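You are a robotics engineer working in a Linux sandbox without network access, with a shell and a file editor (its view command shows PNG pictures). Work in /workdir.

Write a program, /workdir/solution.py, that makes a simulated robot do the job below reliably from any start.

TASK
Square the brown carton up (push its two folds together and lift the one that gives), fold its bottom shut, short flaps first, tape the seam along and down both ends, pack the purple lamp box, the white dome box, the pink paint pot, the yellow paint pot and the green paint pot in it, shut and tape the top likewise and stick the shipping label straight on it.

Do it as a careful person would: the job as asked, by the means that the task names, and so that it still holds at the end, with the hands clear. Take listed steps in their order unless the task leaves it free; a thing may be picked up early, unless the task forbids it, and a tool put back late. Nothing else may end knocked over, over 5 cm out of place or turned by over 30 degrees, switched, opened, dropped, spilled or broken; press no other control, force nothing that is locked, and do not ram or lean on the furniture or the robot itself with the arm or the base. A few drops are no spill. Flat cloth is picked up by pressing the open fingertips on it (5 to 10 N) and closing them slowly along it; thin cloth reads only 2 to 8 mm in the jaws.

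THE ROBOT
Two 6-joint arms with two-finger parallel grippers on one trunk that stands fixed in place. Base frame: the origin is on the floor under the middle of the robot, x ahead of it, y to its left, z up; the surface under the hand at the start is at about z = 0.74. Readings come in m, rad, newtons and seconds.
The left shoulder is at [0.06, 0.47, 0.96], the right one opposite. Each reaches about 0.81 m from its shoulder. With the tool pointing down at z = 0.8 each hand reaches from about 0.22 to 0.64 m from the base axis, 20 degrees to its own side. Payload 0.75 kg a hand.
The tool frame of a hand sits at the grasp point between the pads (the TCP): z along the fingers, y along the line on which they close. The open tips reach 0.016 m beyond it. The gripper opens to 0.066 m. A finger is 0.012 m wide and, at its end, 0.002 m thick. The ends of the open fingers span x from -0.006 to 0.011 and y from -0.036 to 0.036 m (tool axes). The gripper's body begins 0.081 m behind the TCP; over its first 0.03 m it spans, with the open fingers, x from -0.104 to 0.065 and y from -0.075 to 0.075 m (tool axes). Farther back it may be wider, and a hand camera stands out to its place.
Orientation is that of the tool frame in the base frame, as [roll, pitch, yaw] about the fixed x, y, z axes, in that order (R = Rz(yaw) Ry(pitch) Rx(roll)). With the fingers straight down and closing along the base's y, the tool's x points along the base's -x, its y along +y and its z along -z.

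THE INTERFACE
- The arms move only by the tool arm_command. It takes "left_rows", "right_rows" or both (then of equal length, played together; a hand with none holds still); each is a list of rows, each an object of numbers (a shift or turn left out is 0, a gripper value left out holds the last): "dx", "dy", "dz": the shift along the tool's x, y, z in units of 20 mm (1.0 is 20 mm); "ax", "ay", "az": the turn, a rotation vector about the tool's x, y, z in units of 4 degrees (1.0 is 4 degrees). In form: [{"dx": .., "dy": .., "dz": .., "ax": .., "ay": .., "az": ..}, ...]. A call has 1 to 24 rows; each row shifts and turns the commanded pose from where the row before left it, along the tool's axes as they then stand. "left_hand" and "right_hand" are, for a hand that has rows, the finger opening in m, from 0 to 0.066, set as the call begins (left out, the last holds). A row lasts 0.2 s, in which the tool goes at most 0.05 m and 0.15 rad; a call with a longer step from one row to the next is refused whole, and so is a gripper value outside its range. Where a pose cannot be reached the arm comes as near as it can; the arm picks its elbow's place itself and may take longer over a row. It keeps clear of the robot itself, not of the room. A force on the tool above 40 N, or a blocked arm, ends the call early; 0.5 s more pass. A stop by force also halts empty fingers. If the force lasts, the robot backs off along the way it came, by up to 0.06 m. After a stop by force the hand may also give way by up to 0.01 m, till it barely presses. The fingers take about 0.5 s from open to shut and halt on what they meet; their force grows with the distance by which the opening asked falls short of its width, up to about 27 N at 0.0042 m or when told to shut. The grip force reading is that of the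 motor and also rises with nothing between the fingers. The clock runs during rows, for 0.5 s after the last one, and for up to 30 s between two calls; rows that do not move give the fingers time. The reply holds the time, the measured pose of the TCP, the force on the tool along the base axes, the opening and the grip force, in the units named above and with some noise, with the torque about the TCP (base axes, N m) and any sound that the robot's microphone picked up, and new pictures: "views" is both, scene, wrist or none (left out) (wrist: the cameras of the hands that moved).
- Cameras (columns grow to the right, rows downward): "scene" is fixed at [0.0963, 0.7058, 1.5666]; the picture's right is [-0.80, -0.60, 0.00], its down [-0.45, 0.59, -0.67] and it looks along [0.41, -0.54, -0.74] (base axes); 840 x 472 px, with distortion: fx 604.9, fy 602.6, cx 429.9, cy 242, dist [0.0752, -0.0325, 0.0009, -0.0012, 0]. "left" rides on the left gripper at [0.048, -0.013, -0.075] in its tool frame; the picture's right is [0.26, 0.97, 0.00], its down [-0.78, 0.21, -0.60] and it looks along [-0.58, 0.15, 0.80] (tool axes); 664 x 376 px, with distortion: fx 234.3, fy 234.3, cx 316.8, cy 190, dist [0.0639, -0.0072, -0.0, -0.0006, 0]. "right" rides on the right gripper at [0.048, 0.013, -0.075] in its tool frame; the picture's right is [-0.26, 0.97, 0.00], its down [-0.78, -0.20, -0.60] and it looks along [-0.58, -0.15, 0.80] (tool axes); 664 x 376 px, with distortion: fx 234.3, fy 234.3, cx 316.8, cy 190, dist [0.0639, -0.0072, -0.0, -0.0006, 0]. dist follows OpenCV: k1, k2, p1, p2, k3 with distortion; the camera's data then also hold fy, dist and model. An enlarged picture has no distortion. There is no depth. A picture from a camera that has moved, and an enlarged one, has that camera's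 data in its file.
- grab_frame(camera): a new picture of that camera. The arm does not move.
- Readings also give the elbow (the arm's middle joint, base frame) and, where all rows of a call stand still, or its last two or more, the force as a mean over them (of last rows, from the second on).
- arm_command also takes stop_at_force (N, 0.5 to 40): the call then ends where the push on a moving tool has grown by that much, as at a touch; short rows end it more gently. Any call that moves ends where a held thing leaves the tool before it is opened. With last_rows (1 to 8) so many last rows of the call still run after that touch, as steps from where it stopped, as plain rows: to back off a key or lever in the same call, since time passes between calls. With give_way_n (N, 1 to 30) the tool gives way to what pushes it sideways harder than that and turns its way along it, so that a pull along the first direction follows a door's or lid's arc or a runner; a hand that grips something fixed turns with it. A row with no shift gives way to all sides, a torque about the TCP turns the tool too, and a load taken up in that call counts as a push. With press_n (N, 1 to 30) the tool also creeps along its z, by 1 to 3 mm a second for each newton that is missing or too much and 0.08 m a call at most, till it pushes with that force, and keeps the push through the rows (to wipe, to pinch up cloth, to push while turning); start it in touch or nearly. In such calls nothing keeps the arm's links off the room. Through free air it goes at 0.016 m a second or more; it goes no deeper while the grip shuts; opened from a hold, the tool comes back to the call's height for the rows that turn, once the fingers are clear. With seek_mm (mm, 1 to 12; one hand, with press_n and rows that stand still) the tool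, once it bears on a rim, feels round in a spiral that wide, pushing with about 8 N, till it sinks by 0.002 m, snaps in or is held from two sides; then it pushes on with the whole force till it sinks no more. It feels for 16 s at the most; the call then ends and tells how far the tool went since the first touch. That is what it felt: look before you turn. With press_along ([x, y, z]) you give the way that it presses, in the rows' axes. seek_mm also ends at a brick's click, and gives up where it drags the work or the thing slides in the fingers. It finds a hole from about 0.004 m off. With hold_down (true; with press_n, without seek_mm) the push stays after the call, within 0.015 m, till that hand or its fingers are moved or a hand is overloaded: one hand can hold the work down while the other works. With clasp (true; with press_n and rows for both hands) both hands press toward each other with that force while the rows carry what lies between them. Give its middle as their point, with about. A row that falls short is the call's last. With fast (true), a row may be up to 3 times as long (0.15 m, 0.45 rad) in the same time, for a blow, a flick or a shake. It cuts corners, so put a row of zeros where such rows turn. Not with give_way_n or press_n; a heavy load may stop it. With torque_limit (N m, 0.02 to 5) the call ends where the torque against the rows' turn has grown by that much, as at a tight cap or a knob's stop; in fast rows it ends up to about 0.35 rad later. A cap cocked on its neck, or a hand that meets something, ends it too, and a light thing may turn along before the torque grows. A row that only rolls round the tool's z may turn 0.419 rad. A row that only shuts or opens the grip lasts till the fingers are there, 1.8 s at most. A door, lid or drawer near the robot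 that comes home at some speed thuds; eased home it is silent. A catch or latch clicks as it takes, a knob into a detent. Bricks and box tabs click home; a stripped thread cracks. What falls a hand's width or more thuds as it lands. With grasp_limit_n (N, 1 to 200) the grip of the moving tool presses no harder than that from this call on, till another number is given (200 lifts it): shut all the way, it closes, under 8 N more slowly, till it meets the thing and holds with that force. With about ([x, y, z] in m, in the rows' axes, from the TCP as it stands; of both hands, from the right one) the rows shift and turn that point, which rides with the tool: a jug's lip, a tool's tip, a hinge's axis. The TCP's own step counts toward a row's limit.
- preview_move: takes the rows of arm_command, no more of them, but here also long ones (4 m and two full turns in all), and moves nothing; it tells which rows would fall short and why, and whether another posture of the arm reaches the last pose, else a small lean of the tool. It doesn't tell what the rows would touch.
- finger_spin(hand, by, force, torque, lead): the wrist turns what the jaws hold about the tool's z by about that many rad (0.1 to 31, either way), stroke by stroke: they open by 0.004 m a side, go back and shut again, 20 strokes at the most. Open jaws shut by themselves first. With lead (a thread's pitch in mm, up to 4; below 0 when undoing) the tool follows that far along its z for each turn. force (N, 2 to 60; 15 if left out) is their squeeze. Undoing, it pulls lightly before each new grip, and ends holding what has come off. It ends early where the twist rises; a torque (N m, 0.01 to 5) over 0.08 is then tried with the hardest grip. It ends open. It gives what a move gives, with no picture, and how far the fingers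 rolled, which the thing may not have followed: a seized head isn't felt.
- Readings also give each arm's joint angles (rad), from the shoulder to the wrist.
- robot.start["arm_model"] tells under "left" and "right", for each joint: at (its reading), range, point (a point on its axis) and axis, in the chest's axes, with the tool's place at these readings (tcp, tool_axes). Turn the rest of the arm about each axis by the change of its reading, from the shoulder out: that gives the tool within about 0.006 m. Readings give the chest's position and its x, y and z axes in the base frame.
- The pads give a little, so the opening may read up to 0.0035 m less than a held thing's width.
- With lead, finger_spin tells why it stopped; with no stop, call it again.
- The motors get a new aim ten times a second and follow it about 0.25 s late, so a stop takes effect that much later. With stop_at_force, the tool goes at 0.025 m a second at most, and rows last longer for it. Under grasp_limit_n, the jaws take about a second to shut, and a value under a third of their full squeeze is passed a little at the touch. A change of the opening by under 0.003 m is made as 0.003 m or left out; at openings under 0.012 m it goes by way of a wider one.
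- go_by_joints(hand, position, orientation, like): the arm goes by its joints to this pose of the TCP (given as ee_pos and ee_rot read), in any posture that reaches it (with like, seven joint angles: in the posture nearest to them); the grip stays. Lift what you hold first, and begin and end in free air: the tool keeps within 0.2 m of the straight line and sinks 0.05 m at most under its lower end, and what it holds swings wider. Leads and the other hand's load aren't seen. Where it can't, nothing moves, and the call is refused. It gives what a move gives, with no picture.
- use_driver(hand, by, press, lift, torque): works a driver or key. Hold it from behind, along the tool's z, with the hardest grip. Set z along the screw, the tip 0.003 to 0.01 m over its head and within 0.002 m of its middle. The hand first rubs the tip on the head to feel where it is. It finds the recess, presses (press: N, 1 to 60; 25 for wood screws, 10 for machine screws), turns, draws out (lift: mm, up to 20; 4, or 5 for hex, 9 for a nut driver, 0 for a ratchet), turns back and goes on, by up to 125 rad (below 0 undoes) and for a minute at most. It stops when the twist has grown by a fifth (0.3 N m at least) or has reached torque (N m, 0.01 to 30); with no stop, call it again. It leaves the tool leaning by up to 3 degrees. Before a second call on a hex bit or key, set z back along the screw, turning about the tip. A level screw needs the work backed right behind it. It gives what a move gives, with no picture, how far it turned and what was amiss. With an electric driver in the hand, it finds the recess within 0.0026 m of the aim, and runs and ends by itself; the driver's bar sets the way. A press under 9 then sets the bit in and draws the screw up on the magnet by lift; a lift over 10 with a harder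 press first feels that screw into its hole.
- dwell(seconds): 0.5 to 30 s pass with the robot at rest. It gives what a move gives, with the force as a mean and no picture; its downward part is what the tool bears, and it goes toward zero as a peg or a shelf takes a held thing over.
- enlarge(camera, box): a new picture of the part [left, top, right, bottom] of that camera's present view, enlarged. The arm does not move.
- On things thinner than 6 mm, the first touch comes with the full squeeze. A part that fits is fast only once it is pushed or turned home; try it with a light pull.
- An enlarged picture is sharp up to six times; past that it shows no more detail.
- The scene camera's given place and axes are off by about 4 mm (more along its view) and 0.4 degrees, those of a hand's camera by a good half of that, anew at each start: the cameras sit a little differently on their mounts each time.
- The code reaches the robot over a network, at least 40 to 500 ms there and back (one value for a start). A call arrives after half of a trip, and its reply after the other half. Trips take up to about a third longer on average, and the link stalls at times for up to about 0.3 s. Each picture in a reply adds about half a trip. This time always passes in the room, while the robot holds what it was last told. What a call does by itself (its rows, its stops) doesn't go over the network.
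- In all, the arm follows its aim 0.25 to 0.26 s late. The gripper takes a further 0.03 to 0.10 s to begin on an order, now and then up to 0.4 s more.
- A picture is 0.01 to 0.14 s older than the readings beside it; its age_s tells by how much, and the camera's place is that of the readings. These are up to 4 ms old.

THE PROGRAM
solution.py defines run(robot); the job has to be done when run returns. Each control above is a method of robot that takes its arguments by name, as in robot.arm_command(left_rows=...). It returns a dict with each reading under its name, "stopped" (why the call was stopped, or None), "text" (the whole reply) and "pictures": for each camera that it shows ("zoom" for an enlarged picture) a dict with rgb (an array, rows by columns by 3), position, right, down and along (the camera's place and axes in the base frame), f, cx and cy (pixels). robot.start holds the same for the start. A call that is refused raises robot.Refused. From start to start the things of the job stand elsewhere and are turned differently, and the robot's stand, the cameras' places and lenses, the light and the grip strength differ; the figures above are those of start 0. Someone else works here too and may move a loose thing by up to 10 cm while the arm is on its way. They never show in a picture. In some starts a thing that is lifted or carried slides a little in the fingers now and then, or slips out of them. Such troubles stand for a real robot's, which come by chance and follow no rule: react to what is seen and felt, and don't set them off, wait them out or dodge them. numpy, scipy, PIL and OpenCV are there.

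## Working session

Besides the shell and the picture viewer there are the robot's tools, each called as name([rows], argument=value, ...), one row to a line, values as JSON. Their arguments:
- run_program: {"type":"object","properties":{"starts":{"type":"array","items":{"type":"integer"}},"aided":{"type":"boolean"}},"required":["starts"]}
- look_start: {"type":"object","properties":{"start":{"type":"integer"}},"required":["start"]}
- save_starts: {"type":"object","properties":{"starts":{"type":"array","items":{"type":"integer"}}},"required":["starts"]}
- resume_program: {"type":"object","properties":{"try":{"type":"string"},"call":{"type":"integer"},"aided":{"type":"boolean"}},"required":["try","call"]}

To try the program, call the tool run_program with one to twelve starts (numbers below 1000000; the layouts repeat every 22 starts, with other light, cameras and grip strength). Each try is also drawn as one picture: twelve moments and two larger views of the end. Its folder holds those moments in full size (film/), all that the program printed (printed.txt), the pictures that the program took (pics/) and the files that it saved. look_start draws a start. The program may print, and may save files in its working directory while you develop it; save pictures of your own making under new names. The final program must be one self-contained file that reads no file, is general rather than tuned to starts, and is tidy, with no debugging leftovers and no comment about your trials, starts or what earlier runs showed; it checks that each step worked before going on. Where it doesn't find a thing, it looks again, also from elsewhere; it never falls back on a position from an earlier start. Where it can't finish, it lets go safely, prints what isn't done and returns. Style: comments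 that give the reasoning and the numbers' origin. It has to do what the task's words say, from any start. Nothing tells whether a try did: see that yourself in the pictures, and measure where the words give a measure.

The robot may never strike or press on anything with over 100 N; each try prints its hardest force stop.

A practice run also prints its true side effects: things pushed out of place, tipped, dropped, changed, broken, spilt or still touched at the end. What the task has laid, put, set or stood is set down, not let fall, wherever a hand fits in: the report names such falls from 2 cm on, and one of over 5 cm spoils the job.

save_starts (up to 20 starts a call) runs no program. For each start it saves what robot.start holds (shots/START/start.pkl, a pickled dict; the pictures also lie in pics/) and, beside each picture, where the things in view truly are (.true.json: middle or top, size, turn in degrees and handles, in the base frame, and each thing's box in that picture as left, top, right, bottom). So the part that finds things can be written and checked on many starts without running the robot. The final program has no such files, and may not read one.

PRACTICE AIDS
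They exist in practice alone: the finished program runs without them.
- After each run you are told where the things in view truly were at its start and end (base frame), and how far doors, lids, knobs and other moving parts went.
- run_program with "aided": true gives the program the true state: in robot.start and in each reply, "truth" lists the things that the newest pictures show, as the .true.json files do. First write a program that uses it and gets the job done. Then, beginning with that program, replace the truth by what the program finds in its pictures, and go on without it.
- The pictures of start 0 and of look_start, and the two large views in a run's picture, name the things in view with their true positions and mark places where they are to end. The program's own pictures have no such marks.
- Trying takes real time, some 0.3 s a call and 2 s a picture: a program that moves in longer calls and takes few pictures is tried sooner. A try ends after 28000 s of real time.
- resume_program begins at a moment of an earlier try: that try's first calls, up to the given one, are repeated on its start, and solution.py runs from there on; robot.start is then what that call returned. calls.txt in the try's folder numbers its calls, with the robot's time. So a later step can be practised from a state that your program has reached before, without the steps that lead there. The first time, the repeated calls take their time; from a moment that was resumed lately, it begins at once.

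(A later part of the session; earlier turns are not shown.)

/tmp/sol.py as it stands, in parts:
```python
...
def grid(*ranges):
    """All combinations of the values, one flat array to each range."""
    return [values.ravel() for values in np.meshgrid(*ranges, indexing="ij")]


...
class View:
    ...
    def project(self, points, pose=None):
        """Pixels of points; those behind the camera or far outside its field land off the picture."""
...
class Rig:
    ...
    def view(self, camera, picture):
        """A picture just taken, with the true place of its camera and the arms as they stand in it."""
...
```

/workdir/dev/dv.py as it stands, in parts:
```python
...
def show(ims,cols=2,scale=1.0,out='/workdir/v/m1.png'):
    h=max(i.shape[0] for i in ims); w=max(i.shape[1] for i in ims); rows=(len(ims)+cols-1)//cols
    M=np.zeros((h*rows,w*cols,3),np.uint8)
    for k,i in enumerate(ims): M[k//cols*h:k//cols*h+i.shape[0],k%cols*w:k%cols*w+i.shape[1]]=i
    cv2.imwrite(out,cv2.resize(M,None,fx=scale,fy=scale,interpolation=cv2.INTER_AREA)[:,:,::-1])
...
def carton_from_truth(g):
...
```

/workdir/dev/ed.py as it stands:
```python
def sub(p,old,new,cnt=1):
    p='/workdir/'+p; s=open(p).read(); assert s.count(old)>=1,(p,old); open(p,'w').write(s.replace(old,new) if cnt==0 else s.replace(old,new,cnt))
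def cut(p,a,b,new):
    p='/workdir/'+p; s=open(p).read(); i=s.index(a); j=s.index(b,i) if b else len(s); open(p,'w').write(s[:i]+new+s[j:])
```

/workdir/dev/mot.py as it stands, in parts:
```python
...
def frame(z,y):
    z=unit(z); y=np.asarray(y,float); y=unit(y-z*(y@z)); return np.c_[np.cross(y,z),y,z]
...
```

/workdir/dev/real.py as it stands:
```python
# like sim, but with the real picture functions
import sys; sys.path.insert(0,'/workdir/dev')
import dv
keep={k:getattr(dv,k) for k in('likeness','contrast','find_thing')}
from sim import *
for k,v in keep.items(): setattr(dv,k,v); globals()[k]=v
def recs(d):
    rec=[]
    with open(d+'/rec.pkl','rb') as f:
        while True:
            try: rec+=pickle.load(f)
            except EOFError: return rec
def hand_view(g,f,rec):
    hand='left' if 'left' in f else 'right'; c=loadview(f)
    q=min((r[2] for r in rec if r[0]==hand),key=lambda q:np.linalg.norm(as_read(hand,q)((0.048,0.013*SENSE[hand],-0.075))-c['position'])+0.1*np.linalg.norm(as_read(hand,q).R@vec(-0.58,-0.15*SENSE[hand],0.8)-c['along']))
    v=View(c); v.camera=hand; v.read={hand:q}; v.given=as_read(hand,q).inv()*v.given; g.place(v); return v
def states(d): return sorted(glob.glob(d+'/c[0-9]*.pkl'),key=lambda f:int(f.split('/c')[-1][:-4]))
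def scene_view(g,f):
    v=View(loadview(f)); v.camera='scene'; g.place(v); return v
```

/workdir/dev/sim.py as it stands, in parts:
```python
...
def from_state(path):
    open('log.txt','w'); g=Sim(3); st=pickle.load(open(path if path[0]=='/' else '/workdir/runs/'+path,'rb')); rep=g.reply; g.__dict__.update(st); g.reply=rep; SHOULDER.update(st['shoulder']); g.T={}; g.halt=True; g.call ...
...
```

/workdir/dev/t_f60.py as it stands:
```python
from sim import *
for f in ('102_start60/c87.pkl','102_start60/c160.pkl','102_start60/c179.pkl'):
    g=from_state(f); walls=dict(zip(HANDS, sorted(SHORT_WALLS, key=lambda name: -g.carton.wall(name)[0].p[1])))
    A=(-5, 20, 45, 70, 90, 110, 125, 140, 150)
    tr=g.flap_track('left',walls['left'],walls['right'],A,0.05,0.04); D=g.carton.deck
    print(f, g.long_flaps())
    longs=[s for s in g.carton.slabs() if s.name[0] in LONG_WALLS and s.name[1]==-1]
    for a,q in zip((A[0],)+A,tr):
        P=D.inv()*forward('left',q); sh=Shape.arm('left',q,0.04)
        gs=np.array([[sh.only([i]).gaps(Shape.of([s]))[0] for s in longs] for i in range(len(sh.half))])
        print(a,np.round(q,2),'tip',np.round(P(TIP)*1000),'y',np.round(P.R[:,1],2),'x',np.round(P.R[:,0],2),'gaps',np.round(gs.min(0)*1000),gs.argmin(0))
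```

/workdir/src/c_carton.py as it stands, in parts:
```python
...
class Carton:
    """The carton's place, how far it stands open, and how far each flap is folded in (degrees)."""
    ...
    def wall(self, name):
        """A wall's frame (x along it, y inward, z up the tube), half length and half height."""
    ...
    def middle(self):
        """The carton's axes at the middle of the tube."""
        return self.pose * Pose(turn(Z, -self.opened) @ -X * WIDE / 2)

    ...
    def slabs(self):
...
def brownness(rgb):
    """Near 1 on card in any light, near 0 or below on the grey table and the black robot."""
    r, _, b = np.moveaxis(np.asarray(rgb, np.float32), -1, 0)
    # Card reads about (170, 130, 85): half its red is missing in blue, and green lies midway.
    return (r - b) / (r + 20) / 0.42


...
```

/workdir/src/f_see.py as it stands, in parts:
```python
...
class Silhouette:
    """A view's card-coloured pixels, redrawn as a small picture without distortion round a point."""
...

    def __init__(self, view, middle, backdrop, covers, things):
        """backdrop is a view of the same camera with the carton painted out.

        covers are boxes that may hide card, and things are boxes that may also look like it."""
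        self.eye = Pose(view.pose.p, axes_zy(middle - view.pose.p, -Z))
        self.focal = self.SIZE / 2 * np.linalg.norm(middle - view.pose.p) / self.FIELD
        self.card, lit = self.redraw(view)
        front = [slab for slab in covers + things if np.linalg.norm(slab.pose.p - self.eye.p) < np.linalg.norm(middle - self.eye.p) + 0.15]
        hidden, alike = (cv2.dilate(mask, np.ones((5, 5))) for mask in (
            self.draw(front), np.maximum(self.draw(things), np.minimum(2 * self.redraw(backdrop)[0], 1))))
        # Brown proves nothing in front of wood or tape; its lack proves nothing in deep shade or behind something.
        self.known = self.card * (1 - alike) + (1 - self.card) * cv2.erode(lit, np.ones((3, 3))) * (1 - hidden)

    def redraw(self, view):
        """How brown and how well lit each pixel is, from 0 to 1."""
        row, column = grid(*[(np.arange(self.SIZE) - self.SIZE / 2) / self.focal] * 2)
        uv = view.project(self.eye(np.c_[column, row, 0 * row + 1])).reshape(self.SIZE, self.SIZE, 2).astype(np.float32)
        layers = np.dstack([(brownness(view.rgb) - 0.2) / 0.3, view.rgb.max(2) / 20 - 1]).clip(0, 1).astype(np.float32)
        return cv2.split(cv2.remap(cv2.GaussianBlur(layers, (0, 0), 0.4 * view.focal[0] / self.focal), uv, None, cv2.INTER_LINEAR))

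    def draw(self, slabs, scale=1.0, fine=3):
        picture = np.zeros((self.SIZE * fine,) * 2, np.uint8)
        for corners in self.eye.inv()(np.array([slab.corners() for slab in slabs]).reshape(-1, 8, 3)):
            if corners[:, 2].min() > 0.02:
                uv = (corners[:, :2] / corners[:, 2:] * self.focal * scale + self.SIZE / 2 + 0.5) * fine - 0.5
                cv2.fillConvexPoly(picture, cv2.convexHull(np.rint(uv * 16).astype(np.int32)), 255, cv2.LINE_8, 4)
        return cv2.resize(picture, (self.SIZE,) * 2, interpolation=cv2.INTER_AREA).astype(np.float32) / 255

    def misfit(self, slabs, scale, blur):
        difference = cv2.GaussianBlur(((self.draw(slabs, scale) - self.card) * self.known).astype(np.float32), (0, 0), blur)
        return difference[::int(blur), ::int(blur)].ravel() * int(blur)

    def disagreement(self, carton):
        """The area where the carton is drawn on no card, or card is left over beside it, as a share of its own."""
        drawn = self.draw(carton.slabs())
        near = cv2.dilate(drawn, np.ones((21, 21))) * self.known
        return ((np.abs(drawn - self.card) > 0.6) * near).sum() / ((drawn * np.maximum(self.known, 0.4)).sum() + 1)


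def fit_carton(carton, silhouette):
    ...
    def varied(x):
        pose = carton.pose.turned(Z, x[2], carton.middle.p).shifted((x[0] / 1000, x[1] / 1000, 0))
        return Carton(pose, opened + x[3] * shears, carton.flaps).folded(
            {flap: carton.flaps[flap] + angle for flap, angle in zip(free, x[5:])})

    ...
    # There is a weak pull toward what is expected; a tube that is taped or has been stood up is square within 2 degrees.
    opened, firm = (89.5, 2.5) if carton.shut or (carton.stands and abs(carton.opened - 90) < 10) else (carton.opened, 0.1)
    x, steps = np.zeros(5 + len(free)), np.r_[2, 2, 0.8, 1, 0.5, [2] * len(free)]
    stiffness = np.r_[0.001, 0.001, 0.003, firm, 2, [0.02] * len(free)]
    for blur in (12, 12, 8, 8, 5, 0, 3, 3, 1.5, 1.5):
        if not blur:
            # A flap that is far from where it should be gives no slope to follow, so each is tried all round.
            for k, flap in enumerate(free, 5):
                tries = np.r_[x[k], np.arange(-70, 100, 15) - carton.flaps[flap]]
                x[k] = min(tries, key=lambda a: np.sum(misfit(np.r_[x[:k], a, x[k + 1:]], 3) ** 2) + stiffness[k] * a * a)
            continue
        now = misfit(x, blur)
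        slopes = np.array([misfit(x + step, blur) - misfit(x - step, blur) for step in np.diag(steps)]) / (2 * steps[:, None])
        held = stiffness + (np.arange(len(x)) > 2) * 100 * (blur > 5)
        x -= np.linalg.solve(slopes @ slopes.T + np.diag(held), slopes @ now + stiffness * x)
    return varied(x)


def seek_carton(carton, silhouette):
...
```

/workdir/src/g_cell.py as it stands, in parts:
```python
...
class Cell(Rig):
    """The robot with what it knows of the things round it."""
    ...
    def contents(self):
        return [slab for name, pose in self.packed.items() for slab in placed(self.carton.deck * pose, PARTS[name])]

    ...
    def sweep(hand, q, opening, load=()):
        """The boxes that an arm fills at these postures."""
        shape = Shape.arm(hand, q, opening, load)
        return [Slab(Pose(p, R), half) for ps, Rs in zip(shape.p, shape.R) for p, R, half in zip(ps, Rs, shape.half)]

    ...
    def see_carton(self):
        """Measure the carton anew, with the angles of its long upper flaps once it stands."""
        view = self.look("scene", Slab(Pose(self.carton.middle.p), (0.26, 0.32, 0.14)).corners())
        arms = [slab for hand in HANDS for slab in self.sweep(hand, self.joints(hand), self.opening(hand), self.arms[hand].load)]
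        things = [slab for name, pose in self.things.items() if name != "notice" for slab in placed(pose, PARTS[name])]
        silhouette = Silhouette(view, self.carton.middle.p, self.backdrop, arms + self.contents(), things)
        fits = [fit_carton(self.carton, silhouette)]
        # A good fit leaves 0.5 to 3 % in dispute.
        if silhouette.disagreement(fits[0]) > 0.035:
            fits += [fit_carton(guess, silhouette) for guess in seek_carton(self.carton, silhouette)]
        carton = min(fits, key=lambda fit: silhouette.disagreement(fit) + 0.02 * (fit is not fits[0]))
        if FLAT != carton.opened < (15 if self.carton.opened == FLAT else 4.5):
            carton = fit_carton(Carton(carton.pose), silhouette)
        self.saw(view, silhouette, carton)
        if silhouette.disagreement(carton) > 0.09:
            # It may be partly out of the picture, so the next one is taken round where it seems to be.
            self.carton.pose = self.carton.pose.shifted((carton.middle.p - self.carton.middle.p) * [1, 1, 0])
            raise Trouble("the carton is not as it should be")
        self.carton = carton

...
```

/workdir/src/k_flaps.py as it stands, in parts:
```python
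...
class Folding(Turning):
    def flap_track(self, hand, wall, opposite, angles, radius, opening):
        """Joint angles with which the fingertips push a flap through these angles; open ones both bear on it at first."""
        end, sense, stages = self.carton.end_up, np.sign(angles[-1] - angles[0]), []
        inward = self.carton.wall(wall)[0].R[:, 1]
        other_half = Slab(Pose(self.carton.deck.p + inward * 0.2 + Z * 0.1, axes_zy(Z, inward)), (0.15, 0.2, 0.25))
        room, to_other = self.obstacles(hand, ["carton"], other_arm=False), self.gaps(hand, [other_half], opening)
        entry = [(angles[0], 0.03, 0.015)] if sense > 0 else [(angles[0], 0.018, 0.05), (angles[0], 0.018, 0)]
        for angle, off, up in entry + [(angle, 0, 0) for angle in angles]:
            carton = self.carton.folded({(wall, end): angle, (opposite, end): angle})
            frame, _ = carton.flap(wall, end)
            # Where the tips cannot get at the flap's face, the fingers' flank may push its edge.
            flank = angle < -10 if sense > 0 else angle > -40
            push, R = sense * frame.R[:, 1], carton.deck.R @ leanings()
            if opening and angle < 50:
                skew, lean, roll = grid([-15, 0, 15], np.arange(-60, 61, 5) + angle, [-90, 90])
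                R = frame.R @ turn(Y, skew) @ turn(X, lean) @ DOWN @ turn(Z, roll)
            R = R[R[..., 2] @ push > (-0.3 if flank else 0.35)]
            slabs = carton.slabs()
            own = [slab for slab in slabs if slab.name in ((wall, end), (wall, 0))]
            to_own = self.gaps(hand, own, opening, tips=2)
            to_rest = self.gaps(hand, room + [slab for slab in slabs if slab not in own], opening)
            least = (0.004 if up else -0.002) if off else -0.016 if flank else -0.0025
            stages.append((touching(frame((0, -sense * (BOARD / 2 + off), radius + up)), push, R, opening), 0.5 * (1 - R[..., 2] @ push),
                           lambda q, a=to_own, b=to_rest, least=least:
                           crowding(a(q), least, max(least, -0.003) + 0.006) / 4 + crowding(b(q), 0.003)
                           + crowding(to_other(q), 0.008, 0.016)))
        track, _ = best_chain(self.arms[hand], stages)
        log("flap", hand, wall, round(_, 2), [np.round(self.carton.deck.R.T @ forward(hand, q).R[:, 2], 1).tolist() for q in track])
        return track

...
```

```bash
cd /workdir/dev; cat > t_reg.py <<'E'
# refits every stored carton picture with the present source: python t_reg.py part out
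from real import *
part,out=int(sys.argv[1]),sys.argv[2]; res={}
dirs=[d for d in sorted(glob.glob('/workdir/runs/099_*')+glob.glob('/workdir/runs/100_*')+glob.glob('/workdir/runs/102_*')) if glob.glob(d+'/see*.pkl')]
if len(sys.argv)>3: dirs=[d for d in dirs if any(a in d for a in sys.argv[3:])]
class G: pass
for d in dirs[part::2] if part<2 else dirs:
    rec=recs(d); S=states(d); N=[int(f.split('/c')[-1][:-4]) for f in S]; cur=None
    for f in sorted(glob.glob(d+'/see*.pkl')):
        (v,),c0,free,c,T,n,(s,)=pickle.load(open(f,'rb'))
        k=min(range(len(N)),key=lambda i:abs(N[i]-2-n) if N[i]-2<=n else 9999+N[i])
        if k!=cur: g=from_state(S[k]); cur=k
        for h in HANDS:
            r=[r for r in rec if r[0]==h and r[-1]<=n][-1]; g.arms[h].q=r[2]+g.arms[h].offset; g.arms[h].load=[]
            g.reply[h+'_joint angles']=np.insert(r[2],2,0); g.reply[h+'_width']=0.04
        g.carton=Carton(c0.pose,c0.opened,c0.flaps); g.look=lambda *a,**k:v; g.saw=lambda v,s,c:setattr(g,'last',(s,c)); t0=time.process_time()
        try: Cell.see_carton(g); bad=0
        except Trouble: bad=1
        s2,c2=g.last
        try:
            o=G(); o.T=T; o.carton=c0; t=carton_from_truth(o)
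            pts=lambda c:np.array([c.wall(w)[0]((x*c.wall(w)[1],0,0)) for w in LONG_WALLS for x in (-1,1)])
            fl=[(w,c2.end_up) for w in LONG_WALLS] if c2.stands else []
            res[d[-11:],n]=dict(d=s2.disagreement(c2),bad=bad,e=np.linalg.norm((pts(c2)-pts(t)-g.bias)[:,:2],axis=1).max()*1000,e0=np.linalg.norm((pts(c)-pts(t)-g.bias)[:,:2],axis=1).max()*1000,
                fe=[c2.flaps[x]-t.flaps[x] for x in fl],ft=[t.flaps[x] for x in fl],mid=c2.middle.p,cpu=time.process_time()-t0)
        except Exception as e: pass
pickle.dump(res,open(f'/tmp/{out}{part}.pkl','wb'))
E
cat > t_cmp.py <<'E'
import pickle,sys,glob,numpy as np
L=lambda n:{k:v for f in glob.glob(f'/tmp/{n}[0-2].pkl') for k,v in pickle.load(open(f,'rb')).items()}
a,b=L(sys.argv[1]),L(sys.argv[2]); K=[k for k in a if k in b and min(a[k]['e'],b[k]['e'])<25]
for n,r in zip(sys.argv[1:],(a,b)):
    e=np.array([r[k]['e'] for k in K]); d=np.array([r[k]['d'] for k in K]); fe=np.abs(np.concatenate([r[k]['fe'] for k in K]))
    print(n,len(K),'e',np.round(np.percentile(e,[50,90,97,99,100]),1),'d',np.round(np.percentile(d,[50,90,99,100]),3),'flap',np.round(np.percentile(fe,[50,90,97,99,100]),1),'bad',sum(r[k]['bad'] for k in K),'cpu',round(np.mean([r[k]['cpu'] for k in K]),2))
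for k in K:
    fa,fb=(np.abs(r[k]['fe']).max(initial=0) for r in (a,b))
    if abs(a[k]['e']-b[k]['e'])>2.5 or abs(fa-fb)>8 or b[k]['e']>10 or fb>20: print(k,*[f"| e={r[k]['e']:.1f} d={r[k]['d']:.3f} fe={np.round(r[k]['fe'])}" for r in (a,b)],np.round(b[k]['ft']))
E
grep -n "def joints" -A4 ../src/b_rig.py; time (python t_reg.py 0 old & python t_reg.py 1 old; wait); python t_cmp.py old old | cut -c1-200 | head -50
```

```text
108:    def joints(self, hand):
109-        return self.read_joints(hand) + self.arms[hand].offset
110-
111-    def at(self, hand):
112-        """Where the tool truly is."""
old 772 e [ 3.1  6.1  8.2 13.8 20.2] d [0.009 0.022 0.047 0.082] flap [ 0.7  6.1 11.5 22.6 34.5] bad 0 cpu 0.69
old 772 e [ 3.1  6.1  8.2 13.8 20.2] d [0.009 0.022 0.047 0.082] flap [ 0.7  6.1 11.5 22.6 34.5] bad 0 cpu 0.69
('099_start44', 231) | e=15.9 d=0.028 fe=[-0. -0.] | e=15.9 d=0.028 fe=[-0. -0.] [90. 90.]
('099_start44', 251) | e=15.4 d=0.028 fe=[-0. -0.] | e=15.4 d=0.028 fe=[-0. -0.] [90. 90.]
('099_start44', 277) | e=11.7 d=0.019 fe=[] | e=11.7 d=0.019 fe=[] []
('099_start44', 283) | e=15.9 d=0.019 fe=[] | e=15.9 d=0.019 fe=[] []
('099_start44', 475) | e=13.1 d=0.010 fe=[-6. -4.] | e=13.1 d=0.010 fe=[-6. -4.] [-41. -41.]
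('099_start44', 490) | e=15.0 d=0.009 fe=[-10.  -4.] | e=15.0 d=0.009 fe=[-10.  -4.] [-41. -41.]
('099_start44', 510) | e=13.6 d=0.006 fe=[4. 0.] | e=13.6 d=0.006 fe=[4. 0.] [54. 53.]
('099_start44', 514) | e=14.2 d=0.005 fe=[4. 1.] | e=14.2 d=0.005 fe=[4. 1.] [54. 53.]
('100_start58', 531) | e=3.3 d=0.009 fe=[ -4. -25.] | e=3.3 d=0.009 fe=[ -4. -25.] [91. 90.]
('100_start58', 593) | e=2.7 d=0.008 fe=[ -4. -26.] | e=2.7 d=0.008 fe=[ -4. -26.] [91. 90.]
('100_start58', 658) | e=2.9 d=0.008 fe=[ -4. -27.] | e=2.9 d=0.008 fe=[ -4. -27.] [91. 90.]
('100_start58', 721) | e=3.1 d=0.008 fe=[ -5. -26.] | e=3.1 d=0.008 fe=[ -5. -26.] [91. 90.]
('100_start58', 786) | e=3.4 d=0.008 fe=[ -5. -26.] | e=3.4 d=0.008 fe=[ -5. -26.] [91. 90.]
('100_start58', 849) | e=3.8 d=0.008 fe=[ -6. -26.] | e=3.8 d=0.008 fe=[ -6. -26.] [91. 90.]
('100_start49', 54) | e=11.2 d=0.017 fe=[] | e=11.2 d=0.017 fe=[] []
('100_start49', 58) | e=10.6 d=0.014 fe=[] | e=10.6 d=0.014 fe=[] []
('100_start49', 314) | e=10.7 d=0.011 fe=[-4. -0.] | e=10.7 d=0.011 fe=[-4. -0.] [1. 0.]
('100_start52', 141) | e=13.1 d=0.056 fe=[ 5. -3.] | e=13.1 d=0.056 fe=[ 5. -3.] [ 0. -0.]
('100_start52', 150) | e=11.4 d=0.049 fe=[ 1. -3.] | e=11.4 d=0.049 fe=[ 1. -3.] [54. 54.]
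('100_start54', 515) | e=2.4 d=0.005 fe=[-13. -23.] | e=2.4 d=0.005 fe=[-13. -23.] [90. 90.]
('100_start54', 590) | e=2.4 d=0.004 fe=[-13. -23.] | e=2.4 d=0.004 fe=[-13. -23.] [90. 90.]
('100_start54', 662) | e=2.5 d=0.005 fe=[-14. -23.] | e=2.5 d=0.005 fe=[-14. -23.] [90. 90.]
('100_start54', 724) | e=2.2 d=0.005 fe=[-13. -23.] | e=2.2 d=0.005 fe=[-13. -23.] [90. 90.]
('100_start54', 792) | e=2.3 d=0.004 fe=[-13. -23.] | e=2.3 d=0.004 fe=[-13. -23.] [90. 90.]
('100_start54', 862) | e=2.6 d=0.004 fe=[-13. -23.] | e=2.6 d=0.004 fe=[-13. -23.] [90. 90.]
('102_start60', 139) | e=20.1 d=0.082 fe=[3. 3.] | e=20.1 d=0.082 fe=[3. 3.] [0. 0.]
('102_start60', 151) | e=20.2 d=0.082 fe=[4. 3.] | e=20.2 d=0.082 fe=[4. 3.] [0. 0.]
('102_start60', 163) | e=19.8 d=0.082 fe=[3. 3.] | e=19.8 d=0.082 fe=[3. 3.] [0. 0.]
('102_start80', 262) | e=4.2 d=0.018 fe=[  1. -21.] | e=4.2 d=0.018 fe=[  1. -21.] [1. 0.]
('102_start80', 429) | e=3.5 d=0.029 fe=[  3. -35.] | e=3.5 d=0.029 fe=[  3. -35.] [-42. -42.]/workdir/dev/dv.py:125: RuntimeWarning: Mean of empty slice.
  a,b=np.array(a),np.array(b); R=Rotation.align_vectors(b-b.mean(0),a-a.mean(0))[0].as_matrix()
numpy/_core/_methods.py:144: RuntimeWarning: invalid value encountered in scalar divide
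  ret = ret.dtype.type(ret / rcount)
/workdir/dev/dv.py:125: RuntimeWarning: Mean of empty slice.
  a,b=np.array(a),np.array(b); R=Rotation.align_vectors(b-b.mean(0),a-a.mean(0))[0].as_matrix()
numpy/_core/_methods.py:144: RuntimeWarning: invalid value encountered in scalar divide
  ret = ret.dtype.type(ret / rcount)
/workdir/dev/dv.py:125: UserWarning: Optimal rotation is not uniquely or poorly defined for the given sets of vectors.
  a,b=np.array(a),np.array(b); R=Rotation.align_vectors(b-b.mean(0),a-a.mean(0))[0].as_matrix()

real	6m38.225s
user	11m12.616s
sys	0m17.048s
```

```bash
cd /workdir/dev; cat > e1.py <<'E'
from ed import sub
sub('src/f_see.py','''    def __init__(self, view, middle, backdrop, covers, things):
        """backdrop is a view of the same camera with the carton painted out.

        covers are boxes that may hide card, and things are boxes that may also look like it."""''','''    def __init__(self, view, middle, backdrop, blind, covers, things):
        """backdrop is a view of the same camera with the carton painted out; the boxes in blind hide part of that.

        covers are boxes that may hide card, and things are boxes that may also look like it."""''')
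sub('src/f_see.py','''        self.card, lit = self.redraw(view)
''','''        (brown, lit), (behind, _) = self.redraw(view), self.redraw(backdrop)
        # Card has to be browner than what lies behind it, which may be a brownish floor.
        least = np.clip(behind + 0.08, 0.2, 0.45)
        self.card = np.clip((brown - least) / (0.55 - least), 0, 1)
''')
sub('src/f_see.py','''            self.draw(front), np.maximum(self.draw(things), np.minimum(2 * self.redraw(backdrop)[0], 1))))
''','''            self.draw(front), np.maximum(self.draw(things + blind), np.clip((behind - 0.35) / 0.1, 0, 1))))
''')
sub('src/f_see.py','''        self.known = self.card * (1 - alike) + (1 - self.card)''','''        self.proof = self.card * (1 - alike)
        self.known = self.proof + (1 - self.card)''')
sub('src/f_see.py','''"""How brown and how well lit each pixel is, from 0 to 1."""''','''"""How brown each pixel is, up to what surely is card, and how well lit."""''')
sub('src/f_see.py','''np.dstack([(brownness(view.rgb) - 0.2) / 0.3, view.rgb.max(2) / 20 - 1]).clip(0, 1).astype(np.float32)''','''np.dstack([brownness(view.rgb).clip(0.15, 0.55), (view.rgb.max(2) / 20 - 1).clip(0, 1)]).astype(np.float32)''')
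sub('src/f_see.py','''((self.draw(slabs, scale) - self.card) * self.known).astype(np.float32)''','''(self.draw(slabs, scale) * self.known - self.proof).astype(np.float32)''')
sub('src/f_see.py','''{flap: carton.flaps[flap] + angle for flap, angle in zip(free, x[5:])})''','''{flap: carton.flaps[flap] + angle for flap, angle in zip(free, x[5:])})''')
sub('src/f_see.py','''np.arange(-70, 100, 15) - carton.flaps[flap]]''','''np.arange(-45, 100, 15) - carton.flaps[flap]]''')
sub('src/f_see.py','''slopes @ now + stiffness * x)
    return varied(x)''','''slopes @ now + stiffness * x)
        # No flap stays splayed by more than 50 degrees.
        x[5:] = np.maximum(x[5:], [-50 - carton.flaps[flap] for flap in free])
    return varied(x)''')
sub('src/g_cell.py','''        silhouette = Silhouette(view, self.carton.middle.p, self.backdrop, arms + self.contents(), things)''','''        blind = [slab for hand in HANDS for slab in self.sweep(hand, self.rests[hand], OPEN)]
        silhouette = Silhouette(view, self.carton.middle.p, self.backdrop, blind, arms + self.contents(), things)''')
sub('src/k_flaps.py','''            R = R[R[..., 2] @ push > (-0.3 if flank else 0.35)]
''','''            # Spread fingers stay roughly along the crease, as a wide roll of them would swing the carton round.
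            R = R[(R[..., 2] @ push > (-0.3 if flank else 0.35)) & (np.abs(R[..., 1] @ frame.R[:, 0]) >= 0.65 * (opening > 0))]
''')
E
PYTHONPATH=. python e1.py; python t_f60.py | cut -c1-150; time (python t_reg.py 0 new 102_ 100_start52 100_start49 099_start44 2>/dev/null & python t_reg.py 1 new 102_ 100_start52 100_start49 099_start44 2>/dev/null; wait); python t_cmp.py old new | cut -c1-200 | head -50
```

```text
102_start60/c87.pkl [np.float64(-0.1339535591043032), np.float64(-0.012139725008480554)]
-5 [ 1.11 -0.12  2.1  -0.36  0.52 -2.61] tip [164.  -0.  56.] y [0. 1. 0.] x [-0.77  0.    0.64] gaps [50. 50.] [0 0]
-5 [ 1.09 -0.01  2.01 -0.35  0.48 -2.64] tip [133.  -0.  43.] y [0. 1. 0.] x [-0.77  0.    0.64] gaps [40. 40.] [22 21]
20 [ 1.07  0.06  1.93 -0.32  0.49 -2.68] tip [109.   0.  43.] y [0. 1. 0.] x [-0.77  0.    0.64] gaps [32. 32.] [24 23]
45 [ 1.05  0.13  1.87 -0.26  0.45 -2.48] tip [88.  0. 31.] y [-0.18  0.97  0.18] x [-0.74 -0.26  0.62] gaps [32. 26.] [ 7 23]
70 [ 1.04  0.25  1.67 -0.16  0.7  -2.32] tip [77.  0. 16.] y [-0.43  0.87  0.25] x [-0.75 -0.5   0.43] gaps [19. 27.] [7 7]
90 [ 1.04  0.28  1.67 -0.16  0.68 -2.05] tip [72.  0.  6.] y [-0.61  0.71  0.35] x [-0.61 -0.71  0.35] gaps [22. 25.] [ 7 10]
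110 [ 1.03  0.39  1.49 -0.08  0.91 -2.13] tip [70.  0. -9.] y [-0.66  0.71  0.24] x [-0.66 -0.71  0.24] gaps [14. 25.] [ 7 10]
125 [ 1.01  0.51  1.31 -0.03  1.15 -2.17] tip [ 72.   0. -22.] y [-0.7   0.71  0.12] x [-0.7  -0.71  0.12] gaps [14. 22.] [7 7]
140 [ 1.    0.62  1.15 -0.    1.37 -2.45] tip [ 79.   0. -35.] y [-0.5   0.87  0.  ] x [-0.87 -0.5   0.  ] gaps [ 7. 10.] [7 7]
150 [ 1.    0.61  1.19 -0.    1.34 -2.45] tip [ 83.   0. -41.] y [-0.5   0.87 -0.  ] x [-0.87 -0.5  -0.  ] gaps [ 7. 10.] [7 7]
old 181 e [  4.7  13.1  51.6  93.  206.2] d [0.014 0.035 0.129 0.146] flap [ 0.8  8.3 11.3 21.  34.5] bad 3 cpu 1.07
new 181 e [ 4.1 12.3 16.2 20.1 39.4] d [0.009 0.026 0.042 0.052] flap [ 1.4  8.6 34.6 35.2 35.7] bad 0 cpu 0.85
('099_start44', 129) | e=5.9 d=0.005 fe=[ 0. -2.] | e=9.0 d=0.005 fe=[0. 0.] [-0. -0.]
('099_start44', 135) | e=8.2 d=0.022 fe=[ 0. -3.] | e=13.1 d=0.008 fe=[0. 1.] [-0. -0.]
('099_start44', 142) | e=8.6 d=0.005 fe=[-0.  1.] | e=12.0 d=0.003 fe=[-0.  3.] [53. 49.]
('099_start44', 231) | e=15.9 d=0.028 fe=[-0. -0.] | e=13.2 d=0.007 fe=[-0. -0.] [90. 90.]
('099_start44', 251) | e=15.4 d=0.028 fe=[-0. -0.] | e=11.6 d=0.007 fe=[-0. -0.] [90. 90.]
('099_start44', 277) | e=11.7 d=0.019 fe=[] | e=14.7 d=0.033 fe=[] []
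('099_start44', 283) | e=15.9 d=0.019 fe=[] | e=21.2 d=0.030 fe=[] []
('099_start44', 297) | e=5.3 d=0.028 fe=[ 8. -0.] | e=39.4 d=0.009 fe=[-4. -0.] [1. 0.]
('099_start44', 307) | e=7.6 d=0.016 fe=[-0. -4.] | e=13.2 d=0.015 fe=[-3. -6.] [-42. -41.]
('099_start44', 327) | e=7.1 d=0.016 fe=[-0. -4.] | e=12.5 d=0.016 fe=[-1. -6.] [-42. -41.]
('099_start44', 353) | e=5.7 d=0.018 fe=[ 1. -4.] | e=12.5 d=0.013 fe=[ 1. -5.] [-42. -41.]
('099_start44', 377) | e=5.3 d=0.020 fe=[ 7. -6.] | e=11.0 d=0.016 fe=[ 3. -6.] [-41. -41.]
('099_start44', 400) | e=5.2 d=0.020 fe=[ 8. -4.] | e=12.3 d=0.015 fe=[ 6. -5.] [-41. -41.]
('099_start44', 426) | e=5.6 d=0.021 fe=[ 8. -6.] | e=12.2 d=0.014 fe=[ 8. -7.] [-41. -41.]
('099_start44', 441) | e=3.7 d=0.027 fe=[11. -5.] | e=7.6 d=0.036 fe=[ 7. -5.] [-41. -41.]
('099_start44', 461) | e=6.0 d=0.014 fe=[ 3. -2.] | e=11.6 d=0.008 fe=[-5. -3.] [-41. -41.]
('099_start44', 475) | e=13.1 d=0.010 fe=[-6. -4.] | e=16.1 d=0.013 fe=[-9. -4.] [-41. -41.]
('099_start44', 481) | e=6.9 d=0.015 fe=[-0. -3.] | e=17.3 d=0.018 fe=[-9. -5.] [-41. -41.]
('099_start44', 490) | e=15.0 d=0.009 fe=[-10.  -4.] | e=15.6 d=0.014 fe=[-9. -4.] [-41. -41.]
('099_start44', 502) | e=8.1 d=0.032 fe=[-6. -4.] | e=19.9 d=0.016 fe=[-9. -7.] [-41. -41.]
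('099_start44', 510) | e=13.6 d=0.006 fe=[4. 0.] | e=16.1 d=0.002 fe=[6. 0.] [54. 53.]
('099_start44', 514) | e=14.2 d=0.005 fe=[4. 1.] | e=16.3 d=0.002 fe=[6. 1.] [54. 53.]
('100_start49', 54) | e=11.2 d=0.017 fe=[] | e=11.6 d=0.019 fe=[] []
('100_start49', 58) | e=10.6 d=0.014 fe=[] | e=11.4 d=0.015 fe=[] []
('100_start49', 213) | e=9.5 d=0.005 fe=[  0. -10.] | e=12.0 d=0.003 fe=[  0. -10.] [80. 90.]
('100_start49', 236) | e=6.3 d=0.006 fe=[-0. -0.] | e=10.8 d=0.004 fe=[-0. -0.] [90. 90.]
('100_start49', 246) | e=7.5 d=0.006 fe=[-0. -0.] | e=10.0 d=0.004 fe=[-0. -0.] [90. 90.]
('100_start49', 272) | e=7.4 d=0.009 fe=[-0. -0.] | e=14.4 d=0.006 fe=[-0. -0.] [90. 90.]
('100_start49', 300) | e=7.0 d=0.011 fe=[] | e=11.3 d=0.019 fe=[] []
('100_start49', 314) | e=10.7 d=0.011 fe=[-4. -0.] | e=13.3 d=0.009 fe=[-4. -0.] [1. 0.]
('100_start52', 124) | e=9.0 d=0.047 fe=[ 4. -3.] | e=10.8 d=0.052 fe=[ 5. -2.] [ 0. -0.]
('100_start52', 141) | e=13.1 d=0.056 fe=[ 5. -3.] | e=9.3 d=0.050 fe=[ 5. -3.] [ 0. -0.]
('100_start52', 150) | e=11.4 d=0.049 fe=[ 1. -3.] | e=10.9 d=0.033 fe=[ 0. -3.] [54. 54.]
('100_start52', 155) | e=77.2 d=0.050 fe=[-3.  1.] | e=11.7 d=0.035 fe=[-0. -4.] [54. 54.]
('100_start52', 165) | e=97.7 d=0.045 fe=[-21.  -1.] | e=13.1 d=0.034 fe=[-10.  -4.] [54. 54.]
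('100_start52', 213) | e=91.8 d=0.035 fe=[-23.  -1.] | e=5.7 d=0.038 fe=[-9. -4.] [54. 54.]
('100_start52', 259) | e=91.5 d=0.034 fe=[-17.  -1.] | e=5.6 d=0.039 fe=[-10.  -3.] [54. 54.]
('100_start52', 349) | e=66.4 d=0.034 fe=[-1.  3.] | e=4.5 d=0.037 fe=[ 0. -2.] [54. 53.]
('102_start60', 47) | e=3.7 d=0.012 fe=[] | e=16.6 d=0.009 fe=[] []
('102_start60', 93) | e=206.2 d=0.125 fe=[ -0. -10.] | e=3.9 d=0.006 fe=[-0.  0.] [0. 0.]
('102_start60', 109) | e=29.0 d=0.146 fe=[-6.  0.] | e=3.8 d=0.006 fe=[-0.  1.] [0. 0.]
('102_start60', 125) | e=29.2 d=0.145 fe=[-6.  4.] | e=3.9 d=0.006 fe=[-0.  0.] [0. 0.]
('102_start60', 139) | e=20.1 d=0.082 fe=[3. 3.] | e=3.9 d=0.007 fe=[3. 0.] [0. 0.]
('102_start60', 151) | e=20.2 d=0.082 fe=[4. 3.] | e=4.0 d=0.007 fe=[4. 0.] [0. 0.]
('102_start60', 163) | e=19.8 d=0.082 fe=[3. 3.] | e=3.8 d=0.007 fe=[4. 0.] [0. 0.]
('102_start60', 182) | e=8.8 d=0.054 fe=[ 0. -0.] | e=2.0 d=0.009 fe=[ 0. -1.] [-0. -0.]
('102_start80', 96) | e=4.6 d=0.016 fe=[] | e=1.7 d=0.002 fe=[] []
('102_start80', 116) | e=3.9 d=0.039 fe=[-13.  -0.] | e=4.9 d=0.013 fe=[2. 1.] [0. 0.]
Traceback (most recent call last):
  File "/workdir/dev/t_f60.py", line 5, in <module>
    tr=g.flap_track('left',walls['left'],walls['right'],A,0.05,0.04); D=g.carton.deck
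  File "/workdir/src/k_flaps.py", line 34, in flap_track
    track, _ = best_chain(self.arms[hand], stages)
               ~~~~~~~~~~^^^^^^^^^^^^^^^^^^^^^^^^^
  File "/workdir/src/e_plan.py", line 157, in best_chain
    raise NoRoom(f"the {arm.hand} hand finds no smooth way")
dv.NoRoom: the left hand finds no smooth way

real	2m33.840s
user	3m40.808s
sys	0m1.516s
```

```bash
cd /workdir/dev; python t_cmp.py old new | cut -c1-200 | tail -n +51; cat > t_one.py <<'E'
from real import *
def prep(d,n):
    d='/workdir/runs/'+d; rec=recs(d); S=states(d); N=[int(f.split('/c')[-1][:-4]) for f in S]
    (v,),c0,free,c,T,n,(s,)=pickle.load(open(f'{d}/see{n:03d}.pkl','rb'))
    g=from_state(S[min(range(len(N)),key=lambda i:abs(N[i]-2-n) if N[i]-2<=n else 9999+N[i])])
    for h in HANDS:
        r=[r for r in rec if r[0]==h and r[-1]<=n][-1]; g.arms[h].q=r[2]+g.arms[h].offset; g.arms[h].load=[]
        g.reply[h+'_joint angles']=np.insert(r[2],2,0); g.reply[h+'_width']=0.04
    g.carton=Carton(c0.pose,c0.opened,c0.flaps); g.look=lambda *a,**k:v; g.saw=lambda v,s,c:setattr(g,'last',(s,c)); return g,v,s,c
if __name__=='__main__':
    ims=[]
    for a in sys.argv[1:]:
        g,v,s0,c0=prep(a.split('/')[0],int(a.split('/')[1]))
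        try: Cell.see_carton(g)
        except Trouble: pass
        s,c=g.last
        row,col=grid(*[(np.arange(512)-256)/s.focal/2]*2)
        def rd(v):
            uv=v.project(s.eye(np.c_[col,row,0*row+1])).reshape(512,512,2).astype(np.float32)
            rgb=cv2.remap(v.rgb,uv,None,cv2.INTER_LINEAR); return np.clip(255*(rgb/255)**0.7,0,255).astype(np.uint8)
        ms=[cv2.resize((np.dstack([s.card,s.draw(c.slabs()),1-s.known]).clip(0,1)*255).astype(np.uint8),(512,512)) for s,c in((s0,c0),(s,c))]
        ims+=[i[90:420,70:440] for i in (rd(g.backdrop),rd(v),*ms)]
    show(ims,4)
E
python t_one.py 099_start44/297 099_start44/502 102_start60/47 100_start49/272 102_start80/429
```

```text
('102_start80', 132) | e=3.5 d=0.007 fe=[-11.  -3.] | e=3.8 d=0.003 fe=[ 1. -1.] [0. 0.]
('102_start80', 143) | e=6.1 d=0.020 fe=[-13.  -4.] | e=3.1 d=0.013 fe=[-2. -1.] [53. 53.]
('102_start80', 256) | e=5.2 d=0.015 fe=[  0. -12.] | e=4.6 d=0.004 fe=[ 1. -1.] [1. 0.]
('102_start80', 262) | e=4.2 d=0.018 fe=[  1. -21.] | e=4.3 d=0.009 fe=[ 2. -2.] [1. 0.]
('102_start80', 269) | e=2.6 d=0.011 fe=[  0. -11.] | e=3.0 d=0.004 fe=[1. 2.] [-42. -44.]
('102_start80', 296) | e=2.7 d=0.014 fe=[  0. -10.] | e=3.1 d=0.004 fe=[ 2. 20.] [-42. -63.]
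('102_start80', 322) | e=3.5 d=0.017 fe=[ 1. -6.] | e=4.1 d=0.008 fe=[ 2. 29.] [-42. -72.]
('102_start80', 348) | e=3.4 d=0.017 fe=[ 1. -0.] | e=4.3 d=0.009 fe=[ 2. 35.] [-42. -78.]
('102_start80', 369) | e=2.5 d=0.016 fe=[1. 0.] | e=3.3 d=0.009 fe=[ 2. 36.] [-42. -79.]
('102_start80', 395) | e=2.6 d=0.016 fe=[1. 1.] | e=3.2 d=0.009 fe=[ 1. 36.] [-42. -79.]
('102_start80', 414) | e=2.7 d=0.018 fe=[ 1. -0.] | e=3.2 d=0.010 fe=[ 1. 35.] [-42. -78.]
('102_start80', 422) | e=2.6 d=0.017 fe=[1. 0.] | e=3.2 d=0.010 fe=[ 2. 35.] [-42. -78.]
('102_start80', 429) | e=3.5 d=0.029 fe=[  3. -35.] | e=2.8 d=0.010 fe=[ 1. -8.] [-42. -42.]
('102_start80', 437) | e=2.8 d=0.014 fe=[ 0. -1.] | e=3.9 d=0.007 fe=[ 2. 34.] [-42. -78.]
('102_start80', 440) | e=2.7 d=0.017 fe=[-0.  0.] | e=3.6 d=0.008 fe=[ 2. 35.] [-42. -78.]
('102_start80', 443) | e=2.7 d=0.014 fe=[0. 0.] | e=3.8 d=0.008 fe=[ 1. 35.] [-42. -78.]
('102_start80', 446) | e=2.5 d=0.015 fe=[-0. -0.] | e=3.6 d=0.009 fe=[ 2. 35.] [-42. -78.]
('102_start80', 449) | e=2.5 d=0.016 fe=[-0.  0.] | e=3.9 d=0.008 fe=[ 2. 35.] [-42. -78.]
('102_start80', 452) | e=2.5 d=0.016 fe=[0. 0.] | e=3.7 d=0.008 fe=[ 2. 35.] [-42. -78.]
('102_start80', 455) | e=2.6 d=0.015 fe=[-0. -0.] | e=3.8 d=0.009 fe=[ 1. 34.] [-42. -78.]
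```

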